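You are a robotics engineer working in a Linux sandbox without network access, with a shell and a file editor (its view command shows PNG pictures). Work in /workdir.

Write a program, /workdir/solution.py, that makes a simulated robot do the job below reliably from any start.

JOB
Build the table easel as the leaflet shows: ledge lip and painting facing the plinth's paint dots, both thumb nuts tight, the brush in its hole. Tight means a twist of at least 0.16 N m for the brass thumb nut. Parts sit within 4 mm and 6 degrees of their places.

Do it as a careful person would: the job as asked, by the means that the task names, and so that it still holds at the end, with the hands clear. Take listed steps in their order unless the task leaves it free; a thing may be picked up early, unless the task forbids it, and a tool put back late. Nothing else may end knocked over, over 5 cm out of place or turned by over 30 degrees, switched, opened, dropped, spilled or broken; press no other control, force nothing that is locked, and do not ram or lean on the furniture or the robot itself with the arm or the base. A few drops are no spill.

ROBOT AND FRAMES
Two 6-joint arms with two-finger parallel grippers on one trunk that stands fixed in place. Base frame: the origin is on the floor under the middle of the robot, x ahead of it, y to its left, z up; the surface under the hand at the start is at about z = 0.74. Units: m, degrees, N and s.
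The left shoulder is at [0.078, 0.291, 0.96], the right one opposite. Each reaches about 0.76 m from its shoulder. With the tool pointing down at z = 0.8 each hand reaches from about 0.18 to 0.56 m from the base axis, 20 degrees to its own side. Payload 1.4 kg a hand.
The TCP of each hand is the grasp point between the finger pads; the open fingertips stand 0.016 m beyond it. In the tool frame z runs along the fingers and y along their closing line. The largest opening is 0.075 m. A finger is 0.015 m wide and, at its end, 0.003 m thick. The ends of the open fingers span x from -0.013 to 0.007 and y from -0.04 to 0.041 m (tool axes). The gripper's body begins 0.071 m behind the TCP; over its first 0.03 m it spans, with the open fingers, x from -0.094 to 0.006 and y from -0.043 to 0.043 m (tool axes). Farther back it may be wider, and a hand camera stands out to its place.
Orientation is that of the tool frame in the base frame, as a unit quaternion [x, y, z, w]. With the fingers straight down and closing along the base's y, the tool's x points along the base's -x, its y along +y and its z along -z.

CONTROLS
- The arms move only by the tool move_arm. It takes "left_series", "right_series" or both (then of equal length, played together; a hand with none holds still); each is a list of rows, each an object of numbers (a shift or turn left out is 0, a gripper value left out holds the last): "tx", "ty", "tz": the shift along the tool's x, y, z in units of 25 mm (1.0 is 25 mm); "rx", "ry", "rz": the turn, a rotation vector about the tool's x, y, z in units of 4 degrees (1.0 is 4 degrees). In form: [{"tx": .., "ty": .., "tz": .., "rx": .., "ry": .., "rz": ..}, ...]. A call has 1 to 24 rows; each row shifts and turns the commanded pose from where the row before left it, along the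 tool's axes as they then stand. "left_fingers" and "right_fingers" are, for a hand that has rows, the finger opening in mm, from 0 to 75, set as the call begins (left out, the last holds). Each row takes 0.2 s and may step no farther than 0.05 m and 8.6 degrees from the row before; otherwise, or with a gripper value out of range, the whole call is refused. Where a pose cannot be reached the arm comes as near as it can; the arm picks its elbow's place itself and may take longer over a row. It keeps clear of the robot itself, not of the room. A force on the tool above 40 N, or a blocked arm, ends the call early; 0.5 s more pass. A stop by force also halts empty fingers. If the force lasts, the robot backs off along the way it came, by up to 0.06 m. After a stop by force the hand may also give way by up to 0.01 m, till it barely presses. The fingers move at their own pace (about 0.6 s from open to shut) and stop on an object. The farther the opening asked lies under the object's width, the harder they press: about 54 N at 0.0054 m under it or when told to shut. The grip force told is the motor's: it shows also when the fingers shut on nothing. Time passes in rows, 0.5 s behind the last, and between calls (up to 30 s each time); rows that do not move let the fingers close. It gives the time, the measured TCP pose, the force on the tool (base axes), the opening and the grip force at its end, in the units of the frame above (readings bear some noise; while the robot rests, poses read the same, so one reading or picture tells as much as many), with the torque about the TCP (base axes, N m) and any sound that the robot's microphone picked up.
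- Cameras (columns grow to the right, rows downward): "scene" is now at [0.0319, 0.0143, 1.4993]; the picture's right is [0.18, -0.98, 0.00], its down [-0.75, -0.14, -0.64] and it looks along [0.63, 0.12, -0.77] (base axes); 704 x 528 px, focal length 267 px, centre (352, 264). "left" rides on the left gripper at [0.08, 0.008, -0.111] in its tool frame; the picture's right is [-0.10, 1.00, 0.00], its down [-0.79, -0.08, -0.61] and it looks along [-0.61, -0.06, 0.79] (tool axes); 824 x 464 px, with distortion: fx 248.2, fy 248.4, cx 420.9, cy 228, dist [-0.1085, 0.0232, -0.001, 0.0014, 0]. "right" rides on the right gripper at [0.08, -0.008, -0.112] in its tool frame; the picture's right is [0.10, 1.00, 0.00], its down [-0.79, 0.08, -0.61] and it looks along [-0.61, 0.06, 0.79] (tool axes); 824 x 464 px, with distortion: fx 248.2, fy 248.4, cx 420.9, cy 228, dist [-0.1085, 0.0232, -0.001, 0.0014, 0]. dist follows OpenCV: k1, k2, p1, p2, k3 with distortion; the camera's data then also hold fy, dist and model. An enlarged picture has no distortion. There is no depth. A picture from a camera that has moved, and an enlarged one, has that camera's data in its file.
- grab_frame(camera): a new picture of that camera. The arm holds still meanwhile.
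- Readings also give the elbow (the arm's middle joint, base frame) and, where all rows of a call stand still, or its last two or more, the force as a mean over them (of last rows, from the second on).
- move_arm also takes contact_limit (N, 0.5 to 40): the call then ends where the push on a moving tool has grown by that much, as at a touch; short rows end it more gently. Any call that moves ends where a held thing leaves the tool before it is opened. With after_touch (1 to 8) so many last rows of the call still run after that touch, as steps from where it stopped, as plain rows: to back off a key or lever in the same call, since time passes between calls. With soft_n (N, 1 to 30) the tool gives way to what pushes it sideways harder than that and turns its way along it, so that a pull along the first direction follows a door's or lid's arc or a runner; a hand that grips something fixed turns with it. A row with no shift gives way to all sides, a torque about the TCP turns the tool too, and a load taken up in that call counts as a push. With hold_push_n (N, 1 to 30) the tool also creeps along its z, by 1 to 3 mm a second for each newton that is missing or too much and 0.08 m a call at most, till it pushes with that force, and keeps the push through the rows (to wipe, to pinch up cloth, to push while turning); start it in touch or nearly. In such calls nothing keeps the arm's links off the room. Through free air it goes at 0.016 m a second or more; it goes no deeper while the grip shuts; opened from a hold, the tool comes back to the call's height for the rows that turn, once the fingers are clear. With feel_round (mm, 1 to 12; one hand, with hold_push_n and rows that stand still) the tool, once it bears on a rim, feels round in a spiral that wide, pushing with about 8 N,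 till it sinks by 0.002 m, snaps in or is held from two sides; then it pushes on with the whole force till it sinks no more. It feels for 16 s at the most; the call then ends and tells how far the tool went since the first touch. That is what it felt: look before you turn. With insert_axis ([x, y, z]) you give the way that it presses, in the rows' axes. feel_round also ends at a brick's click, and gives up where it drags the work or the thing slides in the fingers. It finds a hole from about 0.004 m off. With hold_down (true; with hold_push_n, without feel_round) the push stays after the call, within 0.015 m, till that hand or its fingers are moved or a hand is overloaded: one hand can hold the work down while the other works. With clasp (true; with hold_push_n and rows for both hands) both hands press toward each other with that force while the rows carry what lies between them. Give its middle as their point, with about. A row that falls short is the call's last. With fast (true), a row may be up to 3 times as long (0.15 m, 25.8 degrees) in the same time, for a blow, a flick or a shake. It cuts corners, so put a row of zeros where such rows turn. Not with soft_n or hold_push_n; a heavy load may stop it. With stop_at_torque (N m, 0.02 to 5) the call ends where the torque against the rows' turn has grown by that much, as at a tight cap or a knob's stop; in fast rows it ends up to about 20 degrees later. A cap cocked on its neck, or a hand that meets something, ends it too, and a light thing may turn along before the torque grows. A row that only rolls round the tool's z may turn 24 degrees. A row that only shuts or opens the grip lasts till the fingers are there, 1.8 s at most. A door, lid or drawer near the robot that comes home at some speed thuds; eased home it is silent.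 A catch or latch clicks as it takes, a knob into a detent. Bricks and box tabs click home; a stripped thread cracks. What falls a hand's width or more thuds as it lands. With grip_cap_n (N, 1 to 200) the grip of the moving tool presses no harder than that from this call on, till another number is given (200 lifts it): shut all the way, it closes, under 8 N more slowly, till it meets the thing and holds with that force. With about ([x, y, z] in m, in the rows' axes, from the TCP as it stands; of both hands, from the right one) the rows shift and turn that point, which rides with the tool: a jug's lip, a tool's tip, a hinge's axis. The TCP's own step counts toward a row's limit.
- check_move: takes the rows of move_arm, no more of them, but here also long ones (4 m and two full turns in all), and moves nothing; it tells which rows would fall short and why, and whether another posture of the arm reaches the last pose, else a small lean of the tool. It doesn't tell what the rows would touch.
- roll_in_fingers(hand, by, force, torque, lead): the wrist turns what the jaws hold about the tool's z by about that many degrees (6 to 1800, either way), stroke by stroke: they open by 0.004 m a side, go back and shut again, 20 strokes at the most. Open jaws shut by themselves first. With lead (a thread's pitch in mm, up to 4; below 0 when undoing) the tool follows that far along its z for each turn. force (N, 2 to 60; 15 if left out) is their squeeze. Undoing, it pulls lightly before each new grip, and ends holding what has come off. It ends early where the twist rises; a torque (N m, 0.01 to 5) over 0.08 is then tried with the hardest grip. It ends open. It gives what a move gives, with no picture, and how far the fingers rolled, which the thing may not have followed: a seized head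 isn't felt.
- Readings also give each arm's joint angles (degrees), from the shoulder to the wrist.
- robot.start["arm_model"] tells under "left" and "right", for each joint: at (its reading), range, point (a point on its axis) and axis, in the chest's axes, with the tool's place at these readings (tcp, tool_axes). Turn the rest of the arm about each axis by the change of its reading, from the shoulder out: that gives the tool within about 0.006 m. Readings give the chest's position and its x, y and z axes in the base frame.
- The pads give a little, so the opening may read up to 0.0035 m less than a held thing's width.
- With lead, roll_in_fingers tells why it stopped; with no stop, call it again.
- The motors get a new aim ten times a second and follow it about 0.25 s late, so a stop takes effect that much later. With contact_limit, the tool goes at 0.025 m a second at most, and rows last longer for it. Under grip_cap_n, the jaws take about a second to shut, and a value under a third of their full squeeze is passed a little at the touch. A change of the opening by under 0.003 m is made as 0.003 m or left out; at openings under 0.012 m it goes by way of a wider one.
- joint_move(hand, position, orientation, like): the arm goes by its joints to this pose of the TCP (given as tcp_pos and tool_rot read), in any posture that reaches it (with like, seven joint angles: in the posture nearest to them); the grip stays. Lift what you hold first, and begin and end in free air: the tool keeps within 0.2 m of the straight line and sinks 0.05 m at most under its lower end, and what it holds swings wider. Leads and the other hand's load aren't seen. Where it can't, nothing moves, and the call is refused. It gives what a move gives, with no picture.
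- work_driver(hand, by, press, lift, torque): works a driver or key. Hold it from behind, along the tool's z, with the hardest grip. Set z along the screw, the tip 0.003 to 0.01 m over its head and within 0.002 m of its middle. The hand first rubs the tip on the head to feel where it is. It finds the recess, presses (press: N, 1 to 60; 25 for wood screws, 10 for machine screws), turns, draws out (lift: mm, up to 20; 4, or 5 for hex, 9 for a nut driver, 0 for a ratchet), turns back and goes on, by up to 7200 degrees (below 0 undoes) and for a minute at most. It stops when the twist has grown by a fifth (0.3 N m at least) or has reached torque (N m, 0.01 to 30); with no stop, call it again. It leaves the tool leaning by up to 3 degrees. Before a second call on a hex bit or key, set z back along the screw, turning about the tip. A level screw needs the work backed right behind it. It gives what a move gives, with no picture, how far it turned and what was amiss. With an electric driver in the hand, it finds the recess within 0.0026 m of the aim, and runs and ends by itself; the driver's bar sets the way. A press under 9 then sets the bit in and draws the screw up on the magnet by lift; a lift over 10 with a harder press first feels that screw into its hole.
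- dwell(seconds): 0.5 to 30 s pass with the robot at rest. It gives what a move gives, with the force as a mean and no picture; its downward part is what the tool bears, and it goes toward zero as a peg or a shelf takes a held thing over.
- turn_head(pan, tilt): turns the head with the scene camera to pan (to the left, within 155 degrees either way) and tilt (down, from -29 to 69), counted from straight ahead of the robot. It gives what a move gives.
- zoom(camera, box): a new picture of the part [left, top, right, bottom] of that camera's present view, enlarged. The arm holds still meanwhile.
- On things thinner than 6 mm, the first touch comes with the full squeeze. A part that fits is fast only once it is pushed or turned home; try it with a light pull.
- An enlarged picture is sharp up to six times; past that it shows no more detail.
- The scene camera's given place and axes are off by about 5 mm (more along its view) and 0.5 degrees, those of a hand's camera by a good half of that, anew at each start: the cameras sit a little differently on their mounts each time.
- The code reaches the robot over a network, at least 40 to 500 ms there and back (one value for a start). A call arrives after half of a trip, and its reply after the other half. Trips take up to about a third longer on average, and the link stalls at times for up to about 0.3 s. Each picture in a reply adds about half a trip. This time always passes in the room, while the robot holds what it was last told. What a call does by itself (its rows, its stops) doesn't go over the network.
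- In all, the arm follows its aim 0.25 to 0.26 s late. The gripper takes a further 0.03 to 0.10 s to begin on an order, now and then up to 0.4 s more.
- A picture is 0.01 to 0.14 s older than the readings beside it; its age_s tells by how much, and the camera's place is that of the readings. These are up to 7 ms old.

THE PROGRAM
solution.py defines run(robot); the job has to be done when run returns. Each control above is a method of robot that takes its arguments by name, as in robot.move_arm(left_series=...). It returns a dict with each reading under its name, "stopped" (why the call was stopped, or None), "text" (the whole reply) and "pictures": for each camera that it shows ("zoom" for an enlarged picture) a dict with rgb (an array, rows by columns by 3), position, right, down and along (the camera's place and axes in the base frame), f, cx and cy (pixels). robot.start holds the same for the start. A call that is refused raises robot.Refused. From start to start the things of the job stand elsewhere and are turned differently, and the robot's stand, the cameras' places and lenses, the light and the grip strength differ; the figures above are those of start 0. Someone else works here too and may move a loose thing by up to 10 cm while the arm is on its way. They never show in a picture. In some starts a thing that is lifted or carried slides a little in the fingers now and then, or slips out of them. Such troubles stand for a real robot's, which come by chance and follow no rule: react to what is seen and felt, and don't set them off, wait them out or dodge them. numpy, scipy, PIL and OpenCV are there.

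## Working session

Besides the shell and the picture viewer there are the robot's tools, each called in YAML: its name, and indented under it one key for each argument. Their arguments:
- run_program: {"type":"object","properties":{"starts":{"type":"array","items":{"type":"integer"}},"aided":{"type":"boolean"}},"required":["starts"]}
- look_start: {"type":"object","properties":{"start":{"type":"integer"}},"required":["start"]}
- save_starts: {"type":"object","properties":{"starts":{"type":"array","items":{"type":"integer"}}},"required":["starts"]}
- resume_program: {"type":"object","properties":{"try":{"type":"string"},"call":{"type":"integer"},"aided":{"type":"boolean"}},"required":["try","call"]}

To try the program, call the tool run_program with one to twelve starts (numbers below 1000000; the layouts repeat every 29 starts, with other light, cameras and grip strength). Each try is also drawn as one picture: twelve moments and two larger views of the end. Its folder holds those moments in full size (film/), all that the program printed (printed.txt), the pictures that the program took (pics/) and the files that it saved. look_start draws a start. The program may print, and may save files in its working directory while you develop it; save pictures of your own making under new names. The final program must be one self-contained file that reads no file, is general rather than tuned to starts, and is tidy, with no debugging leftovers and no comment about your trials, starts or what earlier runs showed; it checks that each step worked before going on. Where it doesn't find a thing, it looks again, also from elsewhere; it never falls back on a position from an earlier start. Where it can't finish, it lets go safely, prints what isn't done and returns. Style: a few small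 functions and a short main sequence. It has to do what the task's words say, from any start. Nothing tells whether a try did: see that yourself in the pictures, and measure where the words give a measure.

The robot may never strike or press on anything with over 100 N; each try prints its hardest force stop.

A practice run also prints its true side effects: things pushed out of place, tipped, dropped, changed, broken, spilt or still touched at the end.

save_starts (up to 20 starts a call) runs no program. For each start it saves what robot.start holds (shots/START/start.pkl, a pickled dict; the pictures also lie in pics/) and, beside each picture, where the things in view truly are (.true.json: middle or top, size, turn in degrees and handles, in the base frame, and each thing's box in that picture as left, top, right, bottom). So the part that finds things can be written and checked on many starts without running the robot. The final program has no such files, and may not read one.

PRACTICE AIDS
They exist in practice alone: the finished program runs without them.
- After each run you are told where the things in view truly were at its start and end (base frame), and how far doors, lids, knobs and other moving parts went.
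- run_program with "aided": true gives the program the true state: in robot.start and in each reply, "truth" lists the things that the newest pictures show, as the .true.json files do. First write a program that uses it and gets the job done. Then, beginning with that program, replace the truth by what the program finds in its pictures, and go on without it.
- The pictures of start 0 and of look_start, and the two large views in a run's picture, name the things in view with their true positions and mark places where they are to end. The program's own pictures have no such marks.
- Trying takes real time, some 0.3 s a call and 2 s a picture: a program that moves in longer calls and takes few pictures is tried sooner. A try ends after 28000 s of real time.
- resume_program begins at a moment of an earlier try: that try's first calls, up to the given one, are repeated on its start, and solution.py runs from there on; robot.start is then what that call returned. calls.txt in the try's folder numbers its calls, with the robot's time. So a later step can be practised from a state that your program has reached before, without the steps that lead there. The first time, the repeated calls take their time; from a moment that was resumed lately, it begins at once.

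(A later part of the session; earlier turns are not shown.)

```bash
cd /workdir; cat src/c_vision.py src/d_world.py
```

```text
# ---------------------------------------------------------------- pictures

def ramp(value, low, high):
    return np.clip((value - low) / (high - low), 0, 1)


def colour_maps(rgb):
    """How well each pixel agrees with each of the COLOURS."""
    r, g, b = np.moveaxis(np.log(cv2.GaussianBlur(rgb.astype(np.float32), (0, 0), 0.7) + 6), -1, 0)
    bright = np.exp(np.maximum(r, g))
    warm, yellow = r - g, g - b
    glare = 0.6 * ramp(np.exp(r), 245, 255)
    return [ramp(bright, 105, 55),
            np.maximum(glare, ramp(r - b, 0.02, 0.12) * ramp(warm, -0.08, -0.02) * ramp(warm, 0.4, 0.3)
                       * ramp(yellow, 0.8, 0.55) * ramp(bright, 55, 85)),
            ramp(warm, 0.14, 0.22) * ramp(warm, 0.8, 0.6) * ramp(yellow - warm, 0.15, 0.02) * ramp(bright, 20, 35),
            np.maximum(glare, ramp(yellow, 0.4, 0.7) * ramp(warm, -0.15, -0.05) * ramp(warm, 0.5, 0.38)
                       * ramp(bright, 45, 70)),
            ramp(warm, -0.3, -0.5) * ramp(yellow, 0.2, 0.4),
            ramp(warm, 0.5, 0.8) * ramp(yellow, 0.5, 0.3) * ramp(bright, 45, 70),
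            ramp(yellow, 0.05, -0.02) * ramp(abs(warm), 0.18, 0.1) * ramp(bright, 45, 70) * ramp(bright, 250, 230)]


class Lens:
    """Where points in a camera's frame fall in its picture."""

    def __init__(self, picture):
        self.focal = np.array([picture['f'], picture.get('fy', picture['f'])])
        self.centre, self.size = np.array([picture['cx'], picture['cy']]), np.array(picture['rgb'].shape[1::-1])
        self.distortion = picture.get('dist')

    def pixels(self, points):
        depth = np.maximum(points[..., 2], 1)
        x, y = points[..., 0] / depth, points[..., 1] / depth
        if self.distortion is not None:
            k1, k2, p1, p2 = self.distortion[:4]
            r = x * x + y * y
            gain = 1 + k1 * r + k2 * r * r
            x, y = x * gain + 2 * p1 * x * y + p2 * (r + 2 * x * x), y * gain + p1 * (r + 2 * y * y) + 2 * p2 * x * y
        return np.stack([x, y], -1) * self.focal + self.centre

    def holds(self, pixels, border=3):
        return ((pixels > border) & (pixels < self.size - 1 - border)).all(-1)

    def box(self, points, border):
        """A part of the picture, of the picture's proportions, that holds the points."""
        pixels = np.clip(self.pixels(points), 0, self.size)
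        low, high = pixels.min(0) - border, pixels.max(0) + border
        half = self.size / 2 * np.clip(((high - low) / self.size).max(), 1 / 6, 1)
        middle = np.clip((low + high) / 2, half, self.size - half)
        return np.r_[middle - half, middle + half].round().astype(int).tolist()


class View(Lens):
    """A picture, prepared for matching shapes against it. Poses here are in the camera's frame."""

    def __init__(self, picture, camera):
        super().__init__(picture)
        self.camera, rgb = camera, np.ascontiguousarray(picture['rgb'])
        self.lab = cv2.GaussianBlur(cv2.cvtColor(rgb, cv2.COLOR_RGB2LAB).astype(np.float32), (0, 0), 0.7)
        gx, gy = (cv2.Sobel(self.lab, -1, i, 1 - i, scale=1 / 8) for i in (1, 0))
        xx, yy, xy = (np.einsum('ijk,ijk->ij', a, b) for a, b in ((gx, gx), (gy, gy), (gx, gy)))
        strength = xx + yy + 6 ** 2
        self.maps = [np.dstack([(yy - xx) / strength, -2 * xy / strength, *colour_maps(rgb)])]
        for _ in range(5):
            self.maps.append(cv2.pyrDown(self.maps[-1]) * np.float32([1.5] * 2 + [1] * len(COLOURS)))

    def sample(self, pixels, channel, blur=0):
        maps = self.maps[blur]
        x, y = (np.clip(pixels[..., i] / 2 ** blur + 0.5, 0, maps.shape[1 - i] - 1).astype(int) for i in (0, 1))
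        return maps[y, x, channel] * self.holds(pixels, 0)

    def outline(self, edges, T):
        """Where the edge points fall, and which way the edges run there."""
        pixels = self.pixels(apply(T, edges[:, 0]))
        along = self.pixels(apply(T, edges[:, 0] + 0.1 * edges[:, 1])) - pixels
        return pixels, along / (norm(along, axis=-1, keepdims=True) + 1e-9)

    def colour_score(self, spots, colours, T, blur=0):
        seen, score = facing(spots[:, 0], spots[:, 1], T), 0
        found = self.sample(self.pixels(apply(T, spots[:, 0])), colours + 2, blur) * seen
        for colour in set(colours):
            own = colours == colour
            score = score + found[..., own].sum(-1) / (seen[..., own].sum(-1) + 0.1) / len(set(colours))
        return score

    def edge_score(self, edges, T, blur):
        (pixels, along), seen = self.outline(edges, T), showing(edges, T)
        x, y = along[..., 0], along[..., 1]
        agreement = self.sample(pixels, 0, blur) * (x * x - y * y) + self.sample(pixels, 1, blur) * 2 * x * y
        return (agreement * seen).sum(-1) / (seen.sum(-1) + 1)

    def misses(self, edges, T, window):
        """How far each edge point lies off the nearest edge in the picture; how a twist or a swelling changes that."""
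        pixels, along = self.outline(edges, T)
        across, steps = along[:, ::-1] * [1, -1], np.arange(-window - 1, window + 1.1, 0.5)
        swollen = edges[:, 0] + 0.01 * (edges[:, 2] + edges[:, 3]) * ((edges[:, 2] * edges[:, 3]).sum(1) < 0.9999)[:, None]
        nudged = self.pixels(np.vstack([apply(T @ twist(np.eye(6) * 0.01), edges[:, 0]), [apply(T, swollen)]]))
        slopes = ((nudged - pixels) * across).sum(-1).T / 0.01
        profile = 0
        for side in (-1, 0, 1):
            grid = np.float32((pixels + side * along)[:, None] + steps[:, None] * across[:, None])
            profile = profile + cv2.remap(self.lab, grid, None, cv2.INTER_CUBIC, borderMode=cv2.BORDER_REPLICATE) / 3
        contrast = norm(profile[:, 2:] - profile[:, :-2], axis=-1)
        before, here, after, steps = contrast[:, :-2], contrast[:, 1:-1], contrast[:, 2:], steps[2:-2]
        merit = here ** 0.5 * (here >= before) * (here > after) * (here > 2.5) / (1 + (steps / window) ** 2)
        best = np.arange(len(edges)), merit.argmax(1)
        peak = steps[best[1]] + 0.25 * (before - after)[best] / ((before - 2 * here + after)[best] - 1e-6)
        return np.where(merit[best] > 0, peak, 99), slopes


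def facing(points, normals, T):
    eye = inv(T)[..., :3, 3]
    return eye @ normals.T > (points * normals).sum(-1)


def showing(edges, T):
    """Edges that show: creases on a face toward the camera, and the outline of round bodies."""
    one, other = (facing(edges[:, 0], edges[:, i], T) for i in (2, 3))
    bend = (edges[:, 2] * edges[:, 3]).sum(-1)
    return (one ^ other) | one & other & ((bend < 0.8) | (bend > 0.9999))


def fit(view, shape, T, spread, in_sight):
    """Fits the shape near T. Gives its pose, that pose's covariance and a score from 0 to 1."""
    def visible(T):
        edges = shape.edges[showing(shape.edges, T)]
        return some(edges[in_sight(T, edges[:, 0])], 400)

    edges, middle, cloud = visible(T), np.zeros(6), spread
    if len(edges) < 15:
        return T, spread, 0
    slopes = view.misses(edges, T, 1)[1][:, :6]
    spots = some(np.flatnonzero(in_sight(T, shape.spots[:, 0])), 60)
    edges = some(shape.edges[in_sight(T, shape.edges[:, 0], False)], 600)
    edges = some(edges[showing(edges, T @ twist(rng.multivariate_normal(middle, spread, 8))).any(0)], 130)
    for _ in range(14):
        width = np.sqrt(np.mean((slopes @ cloud * slopes).sum(1)))
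        if width < 0.8:
            break
        blur, tries = int(np.clip(np.log2(width) - 0.3, 0, 5)), rng.multivariate_normal(middle, cloud, 200)
        poses = T @ twist(tries)
        scores = view.edge_score(edges, poses, blur) - 0.004 * (tries @ inv(spread) * tries).sum(1)
        scores += 0.5 * view.colour_score(shape.spots[spots], shape.spot_colours[spots], poses, max(blur - 1, 0))
        best = tries[np.argsort(-scores)[:16]]
        middle, cloud = best[:8].mean(0), 0.35 * cloud + 0.65 * np.cov(best.T)
    swelling = np.diag([0] * 6 + [np.hypot(0.1, 0.3 * T[2, 3] / view.focal[0]) ** -2])
    start, T, prior = T, T @ twist(middle), np.pad(inv(spread) / 4, (0, 1)) + swelling
    for window in (4, 3, 2, 1.5):
        edges = visible(T) if window > 2 else edges
        if len(edges) < 15:
            return T, spread, 0
        (misses, slopes), step, back = view.misses(edges, T, window), np.zeros(7), np.r_[untwist(inv(T) @ start), 0]
        for _ in range(4):
            weights = min(2, 100 / len(edges)) / (1 + ((misses - slopes @ step) / (window / 3)) ** 2) ** 2
            information = slopes.T * weights @ slopes
            step = np.linalg.solve(information + prior, slopes.T @ (weights * misses) + prior @ back)
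        T = T @ twist(step[:6])
    hits = abs(misses - slopes @ step) < 0.8
    expected = inv(np.linalg.cholesky(slopes.T @ slopes + 20 * prior))
    weakest = np.linalg.eigvalsh(expected @ (slopes.T * hits @ slopes + 20 * prior) @ expected.T)[0]
    features = edges[:, 4, 0].astype(int)
    share = np.average(hits, weights=np.bincount(features)[features] ** -0.5)
    return T, inv(information + swelling + 1e-5 * np.eye(7))[:6, :6], (2 * share + weakest) / 3


# ---------------------------------------------------------------- what is where

class Belief:
    """The small errors of every pose and calibration, estimated together as in a Kalman filter."""

    def __init__(self):
        self.x, self.P = np.zeros(0), np.zeros((0, 0))

    def claim(self, count):
        self.x, self.P = np.pad(self.x, (0, count)), np.pad(self.P, (0, count))
        return np.arange(len(self.x) - count, len(self.x))

    def fade(self, slots, keep, covariance):
        self.x[slots] *= keep
        self.P[slots] *= keep
        self.P[:, slots] *= keep
        self.P[np.ix_(slots, slots)] += covariance

    def predict(self, camera, thing):
        """The thing's pose in the camera, and how it depends on the errors."""
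        states = self.x + np.eye(len(self.x) + 1, len(self.x), -1) * 1e-3
        poses = inv(camera.pose(states)) @ thing.pose(states)
        return poses[0], untwist(inv(poses[0]) @ poses[1:]).T / 1e-3

    def update(self, camera, thing, seen, noise, fixed):
        """Takes in a sighting, unless it is too unlikely. The fixed errors stay as they are."""
        start = self.x.copy()
        for _ in range(3):
            expected, H = self.predict(camera, thing)
            surprise = untwist(inv(expected) @ seen) + H @ (self.x - start)
            weight = inv(H @ self.P @ H.T + noise)
            gain = self.P @ H.T @ weight
            gain[fixed] = 0
            self.x = start + gain @ surprise
        if surprise @ weight @ surprise > 45:
            self.x = start
            return False
        rest = np.eye(len(start)) - gain @ H
        self.P = rest @ self.P @ rest.T + gain @ noise @ gain.T
        return True


belief = Belief()


def spread(sigma, axes=UP):
    """The covariance of a twist in the given axes, from its deviations along their parent's axes."""
    back = np.kron(np.eye(2), axes[:3, :3].T)
    return back * np.square(sigma) @ back.T


class Thing:
    """A part or a camera. It stands on the table or rides on a parent: an arm or the plinth."""

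    def __init__(self, kind):
        self.kind, self.shape, self.slots = kind, SHAPES.get(kind), belief.claim(6)
        self.base = self.parent = self.seat = None

    def own(self, state=None):
        return self.base @ twist((belief.x if state is None else state)[..., self.slots])

    def pose(self, state=None):
        return self.parent.pose(state) @ self.own(state) if self.parent else self.own(state)

    def put(self, T, sigma, parent=None):
        self.parent, self.base = parent, inv(parent.pose()) @ T if parent else T
        belief.fade(self.slots, 0, spread(sigma, self.base))
        return self

    def loosen(self, sigma):
        belief.fade(self.slots, 1, spread(sigma, self.base))


def sight_test(view, camera, shape, bodies):
    """A test of whether points of the shape are in the picture and clear of the bodies (shapes with poses)."""
    camera = camera.pose()

    def in_sight(T, points, own=True):
        clear = view.holds(view.pixels(apply(T, points))) & (apply(T, points)[:, 2] > 10)
        for other, place, grow in [(shape, camera @ T, -0.3)] * own + bodies:
            there = inv(place) @ camera
            clear[clear] = ~other.hides(there[:3, 3], apply(there @ T, points[clear]), grow)
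        return clear
    return in_sight


def guesses(view, shape, rest, centre, reach, bodies):
    """Likely poses, with scores, of a shape that lies as in rest but anywhere within reach of centre."""
    to_camera, radius = inv(view.camera.pose()), norm(shape.high - shape.low) / 2
    spots, colours = apply(rest, shape.spots[:, 0]), shape.spot_colours
    upward = np.flatnonzero(shape.spots[:, 1] @ rest[2, :3] > -0.5)
    main, key = np.bincount(colours[upward]).argmax(), colours[upward].min()
    keys = upward[colours[upward] == key]
    keys = keys[spots[keys, 2] > np.sort(spots[keys, 2])[-6:][0] - 1]
    grid = np.stack(np.meshgrid(*[np.arange(-reach, reach, 2.0) + c for c in centre[:2]], spots[keys, 2].mean()), -1)
    grid = grid.reshape(-1, 3)
    grid = grid[view.sample(view.pixels(apply(to_camera, grid)), key + 2) > 0.3]
    around = view.pixels(apply(to_camera, grid[:, None] + level(circle(0, 0, 12 if key != main else 7, 8), 0)))
    edgy = np.hypot(view.sample(around, 0, 1), view.sample(around, 1, 1)).max(1) > 0.4
    grid = rng.permutation(grid[edgy & (view.sample(around, main + 2).mean(1) > 0.25)])[:3000]
    grid = grid[sight_test(view, view.camera, shape, bodies)(to_camera, grid, False)]
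    if not len(grid):
        return []
    count = min(len(grid) * int(radius / 2), 20000)
    poses = (shift(*np.resize(grid, (count, 3)).T[:2]) @ turn('z', rng.uniform(0, 360, count))
             @ shift(*-spots[rng.choice(keys, count)].T[:2]) @ rest)
    edges = shape.edges[(shape.edges[:, 2:4] @ rest[2, :3]).max(1) > -0.5]
    edges = some(edges[showing(edges, to_camera @ some(poses, 6)).any(0)], 48)
    chosen = np.concatenate([some(upward[colours[upward] == c], 12) for c in set(colours[upward])])
    coarse = np.log2(view.focal[0] / np.median(apply(to_camera, grid)[:, 2]) * min(radius / 6, 6))
    for stage, step in enumerate((9, 4.5, 2, 0)):
        blur = int(np.clip(coarse - 0.6 * stage + 0.5, 0, 5))
        scores = view.colour_score(shape.spots[chosen], colours[chosen], to_camera @ poses, max(blur - 2, 0))
        poses, scores = (a[np.argsort(-scores)[:1500]] for a in (poses, scores))
        scores = 0.5 * scores + view.edge_score(edges, to_camera @ poses, blur) - taken(view, shape, poses, bodies)
        order = np.argsort(-scores)
        cells = np.c_[poses[order, :2, 3] / max(8, radius / 4), poses[order, :2, :2].reshape(-1, 4) * 2].round()
        best = order[np.sort(np.unique(cells, axis=0, return_index=True)[1])[:20 - 5 * stage]]
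        if not step:
            return list(zip(scores[best], poses[best]))
        poses = np.repeat(poses[best], 60, 0)
        jitter = rng.normal(0, step, (len(poses), 4)) * [1, 1, 0.5, min(60 / radius, 2)] * rng.random((len(poses), 1))
        poses[:, :3, :3] = (turn('z', jitter[:, 3]) @ poses)[:, :3, :3]
        poses[:, :3, 3] += jitter[:, :3]


def taken(view, shape, poses, bodies):
    """Whether what the picture shows at each pose belongs to a part that is known already."""
    eye, filled = view.camera.pose()[:3, 3], np.zeros(len(poses), bool)
    for other, T, _ in bodies:
        near = norm(poses[:, :3, 3] - T[:3, 3], axis=1) < norm(other.high) + 40
        if other in PART_SHAPES and near.any():
            points = apply(poses[near], 0.7 * some(shape.edges, 9)[:, 0]).reshape(-1, 3)
            points += 30 * (points - eye) / norm(points - eye, axis=1, keepdims=True)
            covered = other.hides(apply(inv(T), eye[None])[0], apply(inv(T), points), 1)
            filled[near] |= covered.reshape(-1, 9).mean(1) > 0.7
    return filled


def sighting(view, thing, T, covariance, bodies):
    """Fits the thing near T, a pose in the camera. Gives a score from 0 to 1, the pose and its noise."""
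    shape, in_sight = thing.shape, sight_test(view, view.camera, thing.shape, bodies)
    seen, noise, score = fit(view, shape, T, covariance, in_sight)
    shown = in_sight(seen, shape.spots[:, 0]) & facing(shape.spots[:, 0], shape.spots[:, 1], seen)
    if shown.sum() > 3:
        score = 0.75 * score + 0.25 * view.colour_score(shape.spots[shown], shape.spot_colours[shown], seen)
    size = norm(shape.high - shape.low)
    ray = np.r_[inv(seen)[:3, 3], 0, 0, 0] * (0.002 + 0.1 / size)
    return score, seen, noise + np.outer(ray, ray) + spread([0.1] * 3 + [0.03 + 12 / size] * 3)


def search(thing, views, centre, reach, bodies, enough=0.55):
    """Looks for the thing within reach of centre, and puts it where it matches best. Gives the score."""
    def match(T, view, rest):
        camera = view.camera.pose()
        score, seen, noise = sighting(view, thing, inv(camera) @ T, spread([4, 4, 4, tip, tip, 3], T), bodies)
        edges = shape.edges[showing(shape.edges, seen)]
        shown = sight_test(view, view.camera, shape, bodies)(seen, edges[:, 0], False).mean()
        whole = view.holds(view.pixels(apply(seen, edges[:, 0]))).all()
        score *= min(1, 0.6 + 0.6 * shown) * (0.8 + 0.2 * whole) * ~taken(view, shape, camera @ seen[None], bodies)[0]
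        return score, camera @ seen, view, rest, noise

    shape, (drop, tip) = thing.shape, WOBBLE.get(thing.kind, (5, 5))
    rests = [shift(z=TABLE + height) @ way for way, height in RESTS[thing.kind]]
    found = [(*guess, view, rest) for view in views for rest in rests
             for guess in guesses(view, shape, rest, centre, reach, bodies)]
    matches = [match(*guess[1:]) for guess in sorted(found, key=lambda guess: -guess[0])[:6]]
    if not matches:
        return 0
    _, T, view, rest, _ = max(matches, key=lambda m: m[0])
    matches += [match(T @ twin, view, rest) for twin in TWINS.get(thing.kind, [])]
    score, T, view, rest, noise = max(matches, key=lambda m: m[0])
    if score > enough:
        thing.put(shift(*T[:2, 3]) @ turn('z', yaw(T @ inv(rest))) @ rest, [30, 30, drop, tip, tip, 10 * (thing.kind not in ROUND)])
        belief.update(view.camera, thing, inv(view.camera.pose()) @ T, noise, view.camera.slots)
    return score


RESTS = {'plinth': [(UP, 26)], 'canvas': [(UP, 58)], 'brush': [(UP, 75.5)], 'ledge': [(UP, 24)], 'clamp bar': [(UP, 24)],
         'rail': [(UP, 21)], 'upright': [(turn('x', 90), 24)], 'spacer': [(UP, 16)], 'nut': [(UP, 10)]}
WOBBLE = {'plinth': (0.01, 0.01), 'canvas': (1, 1), 'brush': (1, 1), 'spacer': (4, 10), 'nut': (4, 12), 'upright': (2, 0.7)}
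TWINS = {'upright': [shift(z=-22) @ turn('y', 180), UP], 'ledge': [turn('z', 180), shift(-21) @ turn('z', 180)]}
ROUND = ('nut', 'brush')
PART_SHAPES = [SHAPES[kind] for kind in RESTS if kind != 'plinth']
```

```bash
cd /workdir; cat src/e_arm.py src/f_plan.py
```

```text
# ---------------------------------------------------------------- arms

LIMITS = np.array([[-148, -88, 2, -88, 2, -118], [173, 118, 175, 88, 178, 118]], float)
UPPER_ARM, FOREARM, WRIST, HAND = 264.0, np.array([-60.0, 0, 245]), 74.0, np.array([44, 0, 166.4])
STIFFNESS = np.array([80, 80, 80, 10, 10, 10]) * 1000 * np.radians(1) ** 2
LAG = np.array([0.35, 0.65, 0.6, 0.6, 0.3, 0.35])  # how far friction holds a moving joint behind its aim


def frames(side, q):
    """Upper arm, forearm, wrist and tool at joint angles q, seen from the shoulder."""
    upper = turn('z', side * q[..., 0]) @ shift(20) @ turn('y', q[..., 1])
    fore = upper @ shift(z=UPPER_ARM) @ turn('y', q[..., 2])
    wrist = fore @ shift(*FOREARM) @ turn('y', q[..., 3])
    hand = wrist @ shift(z=WRIST) @ turn('x', side * (q[..., 4] - 90)) @ turn('z', side * q[..., 5])
    return [upper, fore, wrist, hand @ shift(*HAND)]


def joint_angles(side, T):
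    """The joint angles for tool poses T, seen from the shoulder. Out of reach, the elbow's angle is too small."""
    x, y, z = np.moveaxis(T[..., :3, 3] - T[..., :3, :3] @ HAND, -1, 0)
    azimuth, fore, bend = np.arctan2(y, x), norm(FOREARM), np.arctan2(-FOREARM[0], FOREARM[2])
    M = turn('z', -np.degrees(azimuth)) @ T
    pitch = np.arctan2(M[..., 0, 2], M[..., 2, 2]) % (2 * np.pi)
    r, z = np.hypot(x, y) - 20 - WRIST * np.sin(pitch), z - WRIST * np.cos(pitch)
    stretch = (r * r + z * z - UPPER_ARM ** 2 - fore ** 2) / (2 * UPPER_ARM * fore)
    elbow = np.arccos(np.clip(stretch, -1, 1))
    shoulder = np.arctan2(r, z) - np.arctan2(fore * np.sin(elbow), UPPER_ARM + fore * np.cos(elbow))
    swing, roll = -np.arcsin(np.clip(M[..., 1, 2], -1, 1)), np.arctan2(M[..., 1, 0], M[..., 1, 1])
    return np.degrees(np.stack([side * azimuth, shoulder, elbow + bend, pitch - shoulder - elbow - bend,
                                side * swing + np.pi / 2, side * roll], -1))


def margin(q):
    """How many degrees the joints keep from their ends, and the arm from being stretched out or folded up."""
    elbow = np.minimum(q[..., 2] - 28, 158 - q[..., 2] - 0.45 * q[..., 3])
    return np.minimum(np.minimum(q - LIMITS[0], LIMITS[1] - q).min(-1), elbow)


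def weight_on_joints(q):
    upper, fore, hand = np.moveaxis(np.sin(np.radians(np.cumsum(q[..., 1:4], -1) - [0, 14, 0])), -1, 0)
    wrist = hand * (0.08 + 0.065 * np.sin(np.radians(q[..., 4])))
    return np.stack([0 * wrist, wrist + 0.45 * fore + 0.87 * upper, wrist + 0.45 * fore, wrist, 0 * wrist, 0 * wrist], -1)


def camera_pose(picture):
    axes = np.transpose([picture['right'], picture['down'], picture['along']])
    return pose(np.multiply(picture['position'], 1000), Rotation.from_matrix(axes))


class Arm:
    """An arm whose true pose differs from its readings by errors that the belief learns."""

    def __init__(self, robot, name):
        self.robot, self.name, self.side = robot, name, 1 if name == 'right' else -1
        self.shoulder, self.slots = shift(60, -300 * self.side, 960), belief.claim(21)
        sigma = np.r_[[4] * 3, [0.6] * 3, [3] * 6, [2] * 3, [0.12] * 6]  # shoulder, joints, sag, passing errors
        belief.fade(self.slots, 0, np.diag(sigma ** 2))
        self.reply, self.held, self.opening, self.droop = robot.start, None, 75, np.zeros(6)
        self.aim = self.reading()
        self.q = joint_angles(self.side, self.aim)
        self.mount = inv(self.shoulder @ self.aim) @ camera_pose(robot.start['pictures'][name])
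        self.camera = Thing(name).put(self.pose() @ self.mount, [3, 3, 3, 0.4, 0.4, 0.4], self)

    def reading(self):
        place, quaternion = self.reply[self.name + '_tcp_pos'], self.reply[self.name + '_tool_rot']
        return inv(self.shoulder) @ pose(np.multiply(place, 1000), Rotation.from_quat(quaternion))

    def width(self):
        return self.reply[self.name + '_width'] * 1000

    def _errors(self, q, state):
        e = (belief.x if state is None else state)[..., self.slots]
        sag = weight_on_joints(q) * e[..., [12, 12, 13, 14, 14, 14]]
        return self.shoulder @ twist(e[..., :6]), e[..., 6:12] + e[..., 15:] + sag

    def links(self, q, state=None):
        shoulder, offsets = self._errors(q, state)
        return [shoulder @ T for T in frames(self.side, q + offsets)]

    def pose(self, state=None):
        return self.links(self.q, state)[-1]

    def solve(self, T):
        """The joint readings at which the tool truly stands at T, and their margin."""
        q = true = joint_angles(self.side, inv(self._errors(self.q, None)[0]) @ T)
        for _ in range(3):
            q = true - self._errors(q, None)[1]
        return q, np.minimum(margin(q), true[..., 2] - 28)

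    def bodies(self, q, opening=None):
        """The arm's shapes with their poses at joint readings q, without what it holds."""
        opening = self.opening if opening is None else opening
        return list(zip(LINKS + [hand_shape(round(opening))], self.links(q)))

    def note(self, q):
        keep = np.exp(-norm(q - self.q) / 40)
        belief.fade(self.slots[15:], keep, np.eye(6) * 0.12 ** 2 * (1 - keep ** 2))
        self.q = q

    def call(self, control, **options):
        self.reply = getattr(self.robot, control)(**options)
        self.note(np.array(self.reply[self.name + '_joint angles'])[[0, 1, 3, 4, 5, 6]])
        short = [key for key in self.reply if 'out of reach' in key]
        if self.reply['stopped'] or short:
            self.aim = self.reading()
            raise Trouble(f'the {self.name} arm stopped: {self.reply["stopped"] or short[0]}')

    def send(self, path, **options):
        """Aims the joints at each entry of path in turn."""
        aims = [self.aim]
        for aim in frames(self.side, np.array(path) + self.droop)[-1]:
            move = untwist(inv(aims[-1]) @ aim)
            aims.extend(between(aims[-1], aim, int(max(norm(move[:3]) / 48, norm(move[3:]) / 8.3)) + 1))
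        for part in np.array_split(aims[1:], (len(aims) + 22) // 24):
            steps = untwist(inv(np.concatenate([self.aim[None], part[:-1]])) @ part) / ([25] * 3 + [4] * 3)
            rows = [dict(zip(('tx', 'ty', 'tz', 'rx', 'ry', 'rz'), step)) for step in steps.tolist()]
            self.aim = part[-1]
            self.call('move_arm', **{self.name + '_series': rows}, **options)

    def trace(self, path, force=(0, 0, 0), tip=UP, **options):
        """Goes through the joint angles, aiming ahead by the friction and by the force that the tip is to exert."""
        tips = (frames(self.side, path[:, None] + np.eye(7, 6, -1) * 0.01)[-1] @ tip)[..., :3, 3]
        give = ((tips[:, 1:] - tips[:, :1]) / 0.01 * np.reshape(force, (-1, 1, 3))).sum(-1) / STIFFNESS
        aims = path + give + LAG * np.tanh(np.diff(np.vstack([self.q, path]), axis=0) / 0.08)
        self.send(np.vstack([aims, aims[-1]]), **options)

    def follow(self, corners, step=36, **options):
        """Goes by straight lines in the joints, at most step mm a row, easing in and out."""
        corners = np.vstack([self.q, corners])
        fine = np.vstack([np.linspace(a, b, 200 // len(corners) + 2) for a, b in zip(corners, corners[1:])])
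        tools = frames(self.side, fine)[-1]
        moves = untwist(inv(tools[:-1]) @ tools[1:])
        way = np.r_[0, np.cumsum(np.maximum(norm(moves[:, :3], axis=1) / step, norm(moves[:, 3:], axis=1) / 7))]
        pace = np.r_[0.5, np.ones(int(way[-1])), 0.5]
        marks = np.cumsum(pace) / pace.sum() * way[-1]
        self.trace(np.transpose([np.interp(marks, way, joint) for joint in fine.T]), **options)

    def joints(self, poses):
        q, room = self.solve(poses)
        if room.min() < -2:
            raise Trouble(f'out of reach of the {self.name} arm')
        return q

    def line(self, T, step=15, **options):
        """Goes straight to T."""
        self.follow(self.joints(between(self.pose(), T, 8)), step, **options)

    def settle(self, T, within=0.9, tip=UP):
        """Comes down on T afresh till friction leaves the tip, a pose in the tool, close to its place."""
        for _ in range(4):
            if norm(((self.pose() - T) @ tip)[:3, 3] * [1, 1, 0.3]) < within:
                break
            path = self.joints(shift(z=np.array([5.0, 10, 8, 5, 2, 0])) @ T)
            self.trace(path)
            self.droop = np.clip(self.droop + 0.4 * (path[-1] - self.q), -0.8, 0.8)

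    def fingers(self, opening, **options):
        self.call('move_arm', **{self.name + '_series': [{}], self.name + '_fingers': float(opening)}, **options)
        self.opening = max(opening, self.width())


# ---------------------------------------------------------------- planning

def clearance(moving, fixed, enough=20.0):
    """For each of a row of placings, how far the moving bodies keep from the fixed ones."""
    def inside(shape, poses, other):
        middle, radius = (shape.low + shape.high) / 2, norm(shape.high - shape.low) / 2
        near = np.flatnonzero((gaps > -3) & (other.distance(apply(poses, middle[None])[:, 0]) < radius + enough))
        for rows in np.array_split(near, len(near) // 200 + 1):
            points = apply(poses[rows], shape.points)
            close = ((points > other.low - enough) & (points < other.high + enough)).all(-1)
            np.minimum.at(gaps, rows[np.nonzero(close)[0]], other.distance(points[close]))

    gaps = np.full(len(moving[0][1]), enough)
    for other, T in fixed:
        for shape, poses in moving[::-1]:
            if shape is not LINKS[0] or other is SHAPES['room']:
                inside(shape, inv(T) @ poses, other)
                if other.spacing < 20:
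                    inside(other, inv(poses) @ T, shape)
    return gaps


def route(arm, goal, fixed):
    """Corners, in joint angles, of a way to goal on which the arm and what it holds keep clear."""
    def gaps(q):
        bodies = arm.bodies(q)
        if arm.held:
            bodies.append((arm.held.shape, bodies[-1][1] @ inv(arm.pose()) @ arm.held.pose()))
        return clearance(bodies, fixed, 30.0)

    def lack(corners):
        q = np.vstack([np.linspace(a, b, int(abs(b - a).max() / 2.5) + 2) for a, b in zip(corners, corners[1:])])
        from_ends = [np.abs(q - end).max(1) for end in (arm.q, goal)]
        wanted = np.minimum(25, np.minimum(*[gap - 1 + 0.6 * far for gap, far in zip(at_ends, from_ends)]))
        return np.maximum(wanted - gaps(q), 0).max()

    at_ends, ways = gaps(np.array([arm.q, goal])), [np.array([arm.q, goal])]
    for size in np.linspace(5, 60, 90):
        lifts = size * (rng.normal([0, -0.5, -0.2, 0.3, 0, 0], [0.3, 0.4, 0.5, 0.5, 0.3, 0.3], (2, 6)))
        drawn = rng.uniform(0, 0.4, (2, 1)) * (goal - arm.q) * [[1], [-1]]
        vias = np.clip([arm.q, goal] + lifts + drawn, LIMITS[0] + [8, 45, 35, 5, 12, 5], LIMITS[1] - 10)
        ways.append(np.vstack([arm.q, vias, goal]))
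    ways.sort(key=lambda way: np.abs(np.diff(way, axis=0)).max(1).sum())
    lacks = []
    for way in ways:
        lacks.append(lack(way))
        if lacks[-1] == 0:
            break
    if min(lacks) > 14:
        raise Trouble(f'no free way for the {arm.name} arm')
    return ways[np.argmin(lacks)][1:]


class Grasps:
    """The ways to hold a part: tool poses in its frame, with a cost each."""

    def __init__(self, kind, width, points, headings, tilts, skews=(0,), bite=8):
        self.width, self.opening = width, min(75, width + 24)
        rows = list(itertools.product(enumerate(points), headings, tilts))
        held = np.array([shift(*p) @ pointing(heading, tilt)[0] @ shift(z=-bite) for (_, p), heading, tilt in rows])
        cost = np.array([0.3 * rank + abs(tilt) / 90 for (rank, _), _, tilt in rows])
        fits = clearance([(hand_shape(self.opening), held)], [(SHAPES[kind], UP)]) > 4
        self.held, self.cost = np.tile(held[fits], (len(skews), 1, 1)), np.tile(cost[fits], len(skews))
        self.taken, self.cost = self.held.copy(), self.cost + np.repeat(np.abs(skews), fits.sum()) / 6
        self.taken[:, :3, :3] = (turn('z', np.repeat(skews, fits.sum())) @ self.held)[:, :3, :3]


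ALL_ROUND, SQUARE, ALONG = range(0, 360, 15), range(0, 360, 90), (-90, 90)
OFFSETS = (0, 15, -15, 30, -30)
GRASPS = {
    'upright': Grasps('upright', 16, [(0, 0, z) for z in (20, 35, 0, -20)], SQUARE, range(40, 101, 5), bite=4),
    'spacer': Grasps('spacer', 30, [(0, 0, 1), (0, 0, 5)], SQUARE, range(-40, 61, 5), (0, 15, -15, 30, -30)),
    'ledge': Grasps('ledge', 54, [(-10.6, y, 2) for y in OFFSETS], ALONG, range(-40, 51, 5)),
    'clamp bar': Grasps('clamp bar', 32, [(0, y, 1) for y in OFFSETS], ALONG, range(-40, 51, 5)),
    'rail': Grasps('rail', 24, [(0, y, 1) for y in OFFSETS], ALONG, range(-40, 51, 5)),
    'canvas': Grasps('canvas', 12, [(0, y, 30) for y in (0, 20, -20, 40, -40)], ALONG, range(-40, 91, 10),
                     (0, 8, -8, 16, -16, 24, -24)),
    'nut': Grasps('nut', 28, [(0, 0, 2.5)], ALL_ROUND, range(-30, 61, 5), bite=10),
    'brush': Grasps('brush', 12, [(0, 0, 10), (0, 0, -10)], ALL_ROUND, range(20, 91, 10), bite=4),
}


def backed_off(T, distance=45.0):
    """Tool poses drawn back and up."""
    way = [0, 0, 1] - T[..., :3, 2]
    return shift(*np.moveaxis(distance * way / norm(way, axis=-1, keepdims=True), -1, 0)) @ T


def strain(arm, stages, opening, fixed, wanted=None):
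    """The cost of standing at a series of stages, each a row of tool poses: infinite where the arm cannot."""
    solved = [arm.solve(T) for T in stages]
    room = np.min([room for _, room in solved], 0)
    cost = np.where((room > 2) & (True if wanted is None else wanted), np.maximum(0, 12 - room) ** 2 / 60, np.inf)
    for q, _ in solved:
        left = np.isfinite(cost)
        if left.any():
            gaps = clearance(arm.bodies(q[left], opening), fixed, 8.0)
            cost[left] += np.where(gaps > 0.5, np.maximum(0, 5 - gaps) ** 2 / 15, np.inf)
    return cost


def pick_costs(arm, kind, T, fixed, wanted=None):
    """For each grasp, the cost of taking up or setting down a part that lies at T."""
    grasps = GRASPS[kind]
    tools = T @ grasps.taken
    stages = [tools, backed_off(tools), backed_off(tools, 20), shift(z=35) @ tools]
    return grasps.cost + strain(arm, stages, grasps.opening, fixed, wanted)


def place_costs(arm, kind, seat, held, fixed):
    """For each tool pose in the part, the best way to lower it to its seat: cost, turn and height of letting go."""
    fitting = FITTINGS[kind]
    tools, back = np.unique(products(fitting.turns, held).round(3) + 0, axis=0, return_inverse=True)
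    cost, lowest, going = np.zeros(len(tools)), np.full(len(tools), np.inf), np.ones(len(tools), bool)
    for height in np.linspace(fitting.depth + 15, 0, int(fitting.depth / 12) + 3):
        here = strain(arm, [shift(z=height) @ seat @ tools], GRASPS[kind].width + 10, fixed, going)
        going &= np.isfinite(here)
        cost[going], lowest[going] = np.maximum(cost, here)[going], height
    cost = np.where(lowest <= fitting.slide, cost + lowest / 25, np.inf)
    back = back.reshape(len(fitting.turns), -1)
    best = cost[back].argmin(0)
    chosen = back[best, np.arange(len(held))]
    return cost[chosen], fitting.turns[best], lowest[chosen]


class Fitting:
    """How a part goes in. Above its seat, at the given height over the plinth, it comes clear of everything at
    depth and meets a rim at each of the mouths. It may be left to slide the last part of the way."""

    def __init__(self, height, depth, mouths, slide, symmetry):
        self.height, self.depth, self.mouths, self.slide = height, depth, mouths, slide
        self.turns = turn('z', np.arange(symmetry) * 360 / symmetry)


FITTINGS = {'upright': Fitting(83, 20, [20], 0, 4), 'spacer': Fitting(12, 186, [164], 110, 4),
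            'ledge': Fitting(32, 162, [140], 100, 1), 'canvas': Fitting(82, 12, [8], 0, 1),
            'clamp bar': Fitting(132, 62, [40, 8], 0, 2), 'rail': Fitting(169, 22, [22], 0, 2),
            'nut': Fitting(181.5, 12, [12], 0, 24), 'brush': Fitting(47.5, 20, [20], 0, 24)}
```

```bash
cd /workdir; cat src/g_bench.py src/h_skills.py
```

```text
# ---------------------------------------------------------------- looking

PARTS = ['canvas', 'brush', 'clamp bar', 'ledge', 'rail', 'upright', 'upright', 'spacer', 'spacer', 'nut', 'nut']
PARK = {'left': shift(280, 480, 1120) @ pointing(35, 65)[0], 'right': shift(300, -360, 1120) @ pointing(-10, 65)[0]}
IN_HAND = np.array([1.5, 0.4, 1.5, 0.8, 1.5, 0.8])  # how a held part may lie, in the tool's axes
NUDGED = np.array([1.0, 1.0, 0, 0, 0, 0.4])


def flat(T, height):
    return shift(T[0, 3], T[1, 3], height) @ turn('z', yaw(T))


class Bench:
    """The robot, the things before it, and the ways of looking at them."""

    def __init__(self, robot):
        self.robot, self.arms = robot, [Arm(robot, 'left'), Arm(robot, 'right')]
        self.lenses = {name: Lens(picture) for name, picture in robot.start['pictures'].items()}
        self.head = Thing('scene').put(camera_pose(robot.start['pictures']['scene']), [5, 5, 8, 0.5, 0.5, 0.5])
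        self.plinth, self.parts = Thing('plinth'), [Thing(kind) for kind in PARTS]
        self.things = [self.plinth, Thing('deck').put(UP, np.zeros(6))] + self.parts

    def bodies(self, *but):
        """The shapes and poses of all that is known, but for the given things and arms."""
        things = [(t.shape, t.pose()) for t in self.things if t.base is not None and t not in but]
        return things + [body for arm in self.arms if arm not in but for body in arm.bodies(arm.q)]

    def screens(self, thing):
        """What may hide the thing from a camera, each with a margin."""
        return [(shape, T, 12 if shape in LINKS else 1 if shape in SHAPES.values() else 2.5)
                for shape, T in self.bodies(thing) if shape is not SHAPES['room']]

    def look(self, camera, *things, points=None):
        """A new picture, enlarged to show the things or the points."""
        if things:
            points = np.vstack([apply(thing.pose(), thing.shape.points) for thing in things])
        if points is None:
            picture = self.robot.grab_frame(camera=camera.kind)['pictures'][camera.kind]
        else:
            lens, points = self.lenses[camera.kind], apply(inv(camera.pose()), points)
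            box = lens.box(points, 8 + 10 * lens.focal[0] / np.median(abs(points[:, 2])))
            picture = self.robot.zoom(camera=camera.kind, box=box)['pictures']['zoom']
        arm = camera.parent
        if arm:
            arm.note(joint_angles(arm.side, inv(arm.shoulder) @ camera_pose(picture) @ inv(arm.mount)))
        return View(picture, camera)

    def observe(self, thing, view, enough=0.5, tries=2):
        """Corrects the belief by where the thing shows in the view. Only the plinth calibrates the robot."""
        robot = np.concatenate([self.head.slots] + [np.r_[arm.slots[:15], arm.camera.slots] for arm in self.arms])
        expected, H = belief.predict(view.camera, thing)
        doubt, screens, best = H @ belief.P @ H.T + spread([0.3] * 6), self.screens(thing), (0,)
        for _ in range(tries):
            best = max(best, sighting(view, thing, expected, doubt, screens), key=lambda seen: seen[0])
            if best[0] > enough + 0.25:
                break
        return best[0] > enough and belief.update(view.camera, thing, *best[1:], [] if thing is self.plinth else robot)

    def go(self, arm, q, **options):
        arm.follow(route(arm, q, self.bodies(arm, arm.held)), 24 if arm.held else 36, **options)

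    def park(self, *arms):
        for arm in arms:
            q = arm.solve(PARK[arm.name])[0]
            if abs(q - arm.q).max() > 8:
                self.go(arm, q)

    def tiles(self):
        return [self.look(self.head, points=box((170, 790), (y - 240, y + 240), [TABLE + 20]))
                for y in (-340, -80, 180, 460)]

    def find(self, things, views):
        for thing in things:
            search(thing, views, (480, 50), 620, self.screens(thing))

    def locate(self, thing):
        """Looks for a thing that is not where it was: close by, then all over the table, then from the hands."""
        if thing.base is not None:
            near = flat(thing.pose(), TABLE + 20)
            self.park(*self.arms)
            view = self.look(self.head, points=apply(near, box((-150, 150), (-150, 150), [0])))
            thing.base = None
            search(thing, [view], near[:3, 3], 170, self.screens(thing), 0.65)
        if thing.base is None:
            self.find([thing], self.tiles())
        if thing.base is None:
            raise Trouble(f'the {thing.kind} was not found')

    def survey(self):
        """Finds the plinth, the parts and what else stands on the table."""
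        self.park(*self.arms)
        views = self.tiles()
        self.find([self.plinth], views)
        if self.plinth.base is None:
            raise Trouble('the plinth was not found')
        self.plinth.put(flat(self.plinth.pose(), TABLE + 26), [20, 20, 0, 0, 0, 3])
        self.observe(self.plinth, self.look(self.head, self.plinth))
        self.things.append(Thing('room').put(flat(self.plinth.pose(), TABLE), np.zeros(6)))
        self.find(self.parts[:7], views)
        whole, (canvas, brush) = self.look(self.head), self.parts[:2]
        for kind, anchor, sigma in (('bar board', canvas, (4, 4, 2)), ('upright board', brush, (4, 4, 5)),
                                    ('leaflet', self.plinth, (25, 40, 8))):
            if anchor.base is not None:
                T = flat(anchor.pose(), TABLE) @ shift(295 * (kind == 'leaflet'))
                T[:3, :3] = (anchor if anchor is canvas else self.plinth).pose()[:3, :3]
                self.things.append(Thing(kind).put(flat(T, TABLE), [*sigma[:2], 0, 0, 0, sigma[2]]))
                self.observe(self.things[-1], whole, 0.45, 4)
        self.find(self.parts[7:], views)

    def viewpoints(self, arm, points, bodies):
        """Joint angles from which the hand's camera faces the points, its place there, and the share of them it sees."""
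        azimuth, slope, far, roll, up, aside = rng.uniform([0, 105, 170, 0, 14, -25], [360, 170, 420, 360, 28, 25], (5000, 6)).T
        cameras = (shift(*points.mean(0)) @ turn('z', azimuth) @ turn('y', slope) @ shift(z=-far)
                   @ turn('z', roll) @ turn('x', -up) @ turn('y', aside))
        q, room = arm.solve(cameras @ inv(arm.mount))
        usable = np.flatnonzero(room > 8)[:300]
        usable = usable[clearance(arm.bodies(q[usable]), bodies, 50.0) > 45]
        q, cameras, lens = q[usable], cameras[usable], self.lenses[arm.name]
        pixels = lens.pixels(apply(inv(cameras), points))
        seen = lens.holds(pixels, 10) & (pixels[..., 1] < 0.42 * lens.size[1])
        for shape, T in bodies:
            for i, point in enumerate(apply(inv(T), points)):
                seen[:, i] &= ~shape.hides(point, apply(inv(T), cameras[:, :3, 3]), 8 * (shape in LINKS))
        return q, cameras[:, :3, 3], seen.mean(1)

    def watch(self, arm, points, across=None):
        """Brings the free hand to where it sees the points, if possible across the line of sight of another eye."""
        q, eyes, share = self.viewpoints(arm, points, self.bodies(arm))
        rays = eyes - points.mean(0)
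        far = norm(rays, axis=1)
        costs = -3 * share + far / 500 + abs(q - arm.q).max(1) / 300 + abs(rays[:, 2] / far - 0.6)
        if across is not None:
            other = across - points.mean(0)
            costs += 1.5 * (rays @ other / far / norm(other)) ** 2
        if len(q):
            self.go(arm, q[costs.argmin()])

    def calibrate(self, arm):
        """Learns the arm's errors from pictures of the plinth, taken in postures far apart from each other."""
        arm.fingers(75)
        q, _, share = self.viewpoints(arm, apply(self.plinth.pose(), level(square(0, 0, 50, 85), 3)), self.bodies(arm))
        q = q[share >= min(np.median(share), 0.75)]
        chosen = list(q[np.argsort(abs(q[:, 5]))[:1]])
        while len(chosen) < min(8, len(q)):
            chosen.append(q[norm((q[:, None] - chosen) * [1, 1, 1, 1, 1, 0.4], axis=-1).min(1).argmax()])
        good = 0
        for joints in sorted(chosen, key=lambda joints: joints[5]):
            self.go(arm, joints)
            good += self.observe(self.plinth, self.look(arm.camera), 0.6, 10)
        self.park(arm)
        if good < 4:
            raise Trouble(f'the {arm.name} hand could not be calibrated')


# ---------------------------------------------------------------- handling

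WORK_X = 365.0  # the plinth is drawn this near, to bring the whole easel within reach


class Builder(Bench):
    def see(self, thing, *cameras):
        return sum([self.observe(thing, self.look(camera, thing)) for camera in cameras])

    def draw_plinth(self):
        """Hooks the open fingertips behind the plinth and draws it near."""
        def hook(x):
            edge = shift(x, self.plinth.pose()[1, 3], TABLE + 26) @ shift(70)
            return edge @ pointing(0, tilts) @ shift(-7, 0, 16 / np.cos(np.radians(tilts)) - 16)

        tilts = np.arange(5.0, 55, 5)
        start, end = hook(self.plinth.pose()[0, 3] + 12), hook(WORK_X)
        fixed = self.bodies(self.plinth, *self.arms)
        costs = np.array([strain(arm, [shift(z=45) @ start, start, end], 75, fixed) + tilts / 15 for arm in self.arms])
        side, best = np.unravel_index(costs.argmin(), costs.shape)
        if np.isinf(costs.min()):
            raise Trouble('the plinth is out of reach')
        arm = self.arms[side]
        arm.fingers(75)
        self.go(arm, arm.joints(shift(z=45) @ start[best]))
        self.see(self.plinth, arm.camera)
        arm.line(hook(self.plinth.pose()[0, 3] + 12)[best], 8)
        before = arm.pose()
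        path = arm.joints(between(before, end[best], 20))
        arm.trace(path, np.outer(np.minimum(np.arange(20) / 4, 1), [-8, 0, -5]))
        drawn = arm.pose()[0, 3] - before[0, 3] + 12
        arm.line(shift(15) @ arm.pose())
        arm.line(shift(z=45) @ arm.pose())
        self.plinth.put(shift(drawn) @ self.plinth.pose(), [8, 8, 0, 0, 0, 5])
        self.see(self.plinth, arm.camera)
        self.park(arm)
        self.see(self.plinth, self.head)

    def seat(self, thing, y=0.0):
        return shift(POST_X, y, FITTINGS[thing.kind].height)

    def choose(self, thing, seats):
        """The best arm, grasp and seat for the thing, with their cost."""
        plans, grasps, fixed = [(np.inf, None, None, None)], GRASPS[thing.kind], self.bodies(thing, *self.arms)
        for arm in self.arms:
            picks = pick_costs(arm, thing.kind, thing.pose(), fixed)
            usable = np.flatnonzero(np.isfinite(picks))
            for seat in seats if len(usable) else []:
                costs = picks[usable] + place_costs(arm, thing.kind, self.plinth.pose() @ seat, grasps.held[usable], fixed)[0]
                plans.append((costs.min(), arm, usable[costs.argmin()], seat))
        return min(plans, key=lambda plan: plan[0])

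    def pick(self, arm, thing, grasp):
        grasps = GRASPS[thing.kind]
        self.park(*[other for other in self.arms if other is not arm])
        arm.fingers(grasps.opening)
        self.go(arm, arm.joints(backed_off(thing.pose() @ grasps.taken[grasp])))
        for distance in (20, 0):
            if not self.see(thing, arm.camera):
                self.locate(thing)
                return False
            tool = backed_off(thing.pose() @ grasps.taken[grasp], distance)
            arm.line(tool, 8)
        arm.fingers(0)
        if not -4 < arm.width() - grasps.width < 4:
            raise Trouble(f'the {thing.kind} was not gripped')
        lying = inv(arm.pose()) @ thing.pose() @ grasps.taken[grasp]
        arm.held = thing.put(arm.pose() @ shift(lying[0, 3], 0, lying[2, 3]) @ inv(grasps.held[grasp]), IN_HAND, arm)
        arm.line(shift(z=35) @ arm.pose(), 6)
        self.see(thing, arm.camera)
        return True

    def targets(self, kind, seat):
        """The fitted things that a part goes into or over."""
        below = {'upright': 'plinth', 'brush': 'plinth', 'canvas': 'ledge'}.get(kind, 'upright')
        return [t for t in self.things if t.kind == below
                and (t is self.plinth or t.seat is not None and abs(t.seat[1, 3] - seat[1, 3]) < 100)]

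    def goal(self, kind, seat):
        """The seat in the base frame, moved to where the things that take the part are seen to stand."""
        ends = [(t, end) for t in self.targets(kind, seat) if t.parent
                for end in ([[0, POST_Y, 8], [0, -POST_Y, 8]] if t.kind == 'ledge' else [[0, 0, 92]])]
        if ends:
            meant, found = np.array([[apply(T, np.array([end]))[0] for T in (t.seat, t.own())] for t, end in ends]).swapaxes(0, 1)
            span = found[0] - found[-1]
            seat = shift(*(found - meant).mean(0)[:2]) @ seat @ turn('z', -np.degrees(np.arctan(span[0] / (span[1] or 1))))
        return self.plinth.pose() @ seat

    def off(self, thing, seat):
        """How far the thing's foot lies off where it would be on its seat."""
        return ((thing.pose() - self.goal(thing.kind, seat)) @ shift(z=thing.shape.low[2]))[:3, 3]

    def other(self, arm):
        return self.arms[arm is self.arms[0]]

    def inspect(self, thing, seat):
        """Looks at the thing and at what takes it, with every camera that has them in view."""
        targets, sightings = self.targets(thing.kind, seat), 0
        foot = apply(thing.pose(), thing.shape.points[thing.shape.points[:, 2] < thing.shape.low[2] + 50])
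        around = np.vstack([foot + [0, 0, -25], foot + [30, 30, 0], foot - [30, 30, 0]])
        for camera in (self.head, *[arm.camera for arm in self.arms]):
            lens, T = self.lenses[camera.kind], inv(camera.pose()) @ thing.pose()
            if sight_test(lens, camera, thing.shape, self.screens(thing))(T, thing.shape.points).mean() > 0.15:
                own = thing.parent is camera.parent
                view = self.look(camera, points=np.vstack([around, apply(thing.pose(), thing.shape.points)]) if own else around)
                for target in targets:
                    self.observe(target, view)
                sightings += self.observe(thing, view)
        return sightings

    def aim(self, arm, seat, height):
        """Brings the held part to rest at a height above its seat."""
        thing = arm.held
        tool = shift(z=height) @ self.goal(thing.kind, seat) @ inv(thing.own())
        if norm((tool - arm.pose())[:3, 3]) > 5:
            arm.line(tool, 8)
        arm.settle(tool, tip=thing.own() @ shift(z=thing.shape.low[2]))

    def carry(self, arm, seat):
        thing, fitting = arm.held, FITTINGS[arm.held.kind]
        fixed = self.bodies(thing, *self.arms)
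        cost, turned, lowest = place_costs(arm, thing.kind, self.plinth.pose() @ seat, inv(thing.own())[None], fixed)
        seat = seat @ turned[0]
        self.go(arm, arm.joints(shift(z=fitting.depth + 15) @ self.goal(thing.kind, seat) @ inv(thing.own())))
        foot = apply(thing.pose(), some(thing.shape.points[thing.shape.points[:, 2] < thing.shape.low[2] + 3], 8))
        self.watch(self.other(arm), np.vstack([foot - [0, 0, 5], foot - [0, 0, 12]]), arm.camera.pose()[:3, 3])
        return seat, lowest[0]

    def press(self, arm, seat, height, force=0, sway=0, aside=(0, 0)):
        """Lowers the held part toward a height above its seat, pushing and circling. Gives the height it is at."""
        thing, now = arm.held, self.off(arm.held, seat)[2]
        part = np.linspace(0, 1, 13 if sway else int(abs(now - height) / 3) + 3)[1:]
        x, y = sway * np.sin(np.pi * part) ** 0.5 * np.array([np.cos(4 * np.pi * part), np.sin(4 * np.pi * part)]).round(9)
        poses = shift(x + aside[0], y + aside[1], now + part * (height - now)) @ self.goal(thing.kind, seat)
        arm.trace(arm.joints(poses @ inv(thing.own())), (0, 0, -force), thing.own() @ shift(z=thing.shape.low[2]))
        return self.off(thing, seat)[2]

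    def enter(self, arm, seat, mouth):
        """Gets the held part past a rim."""
        thing, inside = arm.held, max(mouth - 5, 2)
        for attempt in range(10):
            for _ in range(3):
                self.aim(arm, seat, mouth + 4)
                self.inspect(thing, seat)
                if norm(self.off(thing, seat)[:2]) < 1:
                    break
            if self.press(arm, seat, mouth - 8) > inside:
                self.press(arm, seat, mouth - 8, 1, 2.5)
            self.inspect(thing, seat)
            if self.off(thing, seat)[2] < inside:
                return
        raise Trouble(f'the {thing.kind} does not go in')

    def lower(self, arm, seat, height):
        """Slides the held part down to a height above its seat, shaking it where it binds."""
        now, stalls = self.off(arm.held, seat)[2], 0
        while now > height + 2:
            before, now = now, self.press(arm, seat, max(now - (8 if stalls else 15), height - 2), 2 * stalls, 2 * (stalls > 0))
            stalls = stalls + 1 if now > before - 4 else 0
            if stalls > 3:
                raise Trouble(f'the {arm.held.kind} binds')

    def release(self, arm):
        """Lets go and draws the hand back by the freest way."""
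        thing, arm.held = arm.held, None
        arm.trace(arm.q[None])
        arm.fingers(GRASPS[thing.kind].width + 14)

    def withdraw(self, arm):
        T = arm.pose()
        ways = np.array([backed_off(T, 50), T @ shift(z=-50), shift(z=50) @ T])
        costs = strain(arm, [T @ twist(part * untwist(inv(T) @ ways)) for part in (0.4, 0.7, 1)], arm.opening, self.bodies(arm))
        arm.line(ways[costs.argmin()], 8)

    def insert(self, arm, seat):
        thing = arm.held
        seat, lowest = self.carry(arm, seat)
        self.inspect(thing, seat)
        for mouth in FITTINGS[thing.kind].mouths:
            if mouth < FITTINGS[thing.kind].mouths[0]:
                self.lower(arm, seat, mouth + 4)
            self.enter(arm, seat, mouth)
        self.lower(arm, seat, lowest)
        self.release(arm)
        thing.put(self.goal(thing.kind, seat), [0.5, 0.5, 1, 0.7, 0.7, 1], self.plinth).seat = seat
        self.withdraw(arm)
        self.inspect(thing, seat)

    def build(self, kind, y):
        plans = [(*self.choose(t, [self.seat(t, y)]), t) for t in self.parts if t.kind == kind and t.seat is None]
        cost, arm, grasp, seat, thing = min(plans, key=lambda plan: plan[0])
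        log('PLAN', kind, y, cost, arm.name, untwist(GRASPS[kind].held[grasp]))
        if not self.pick(arm, thing, grasp):
            return self.build(kind, y)
        save(self, f'held_{kind}{y}')
        self.insert(arm, seat)
        save(self, f'done_{kind}{y}')
```

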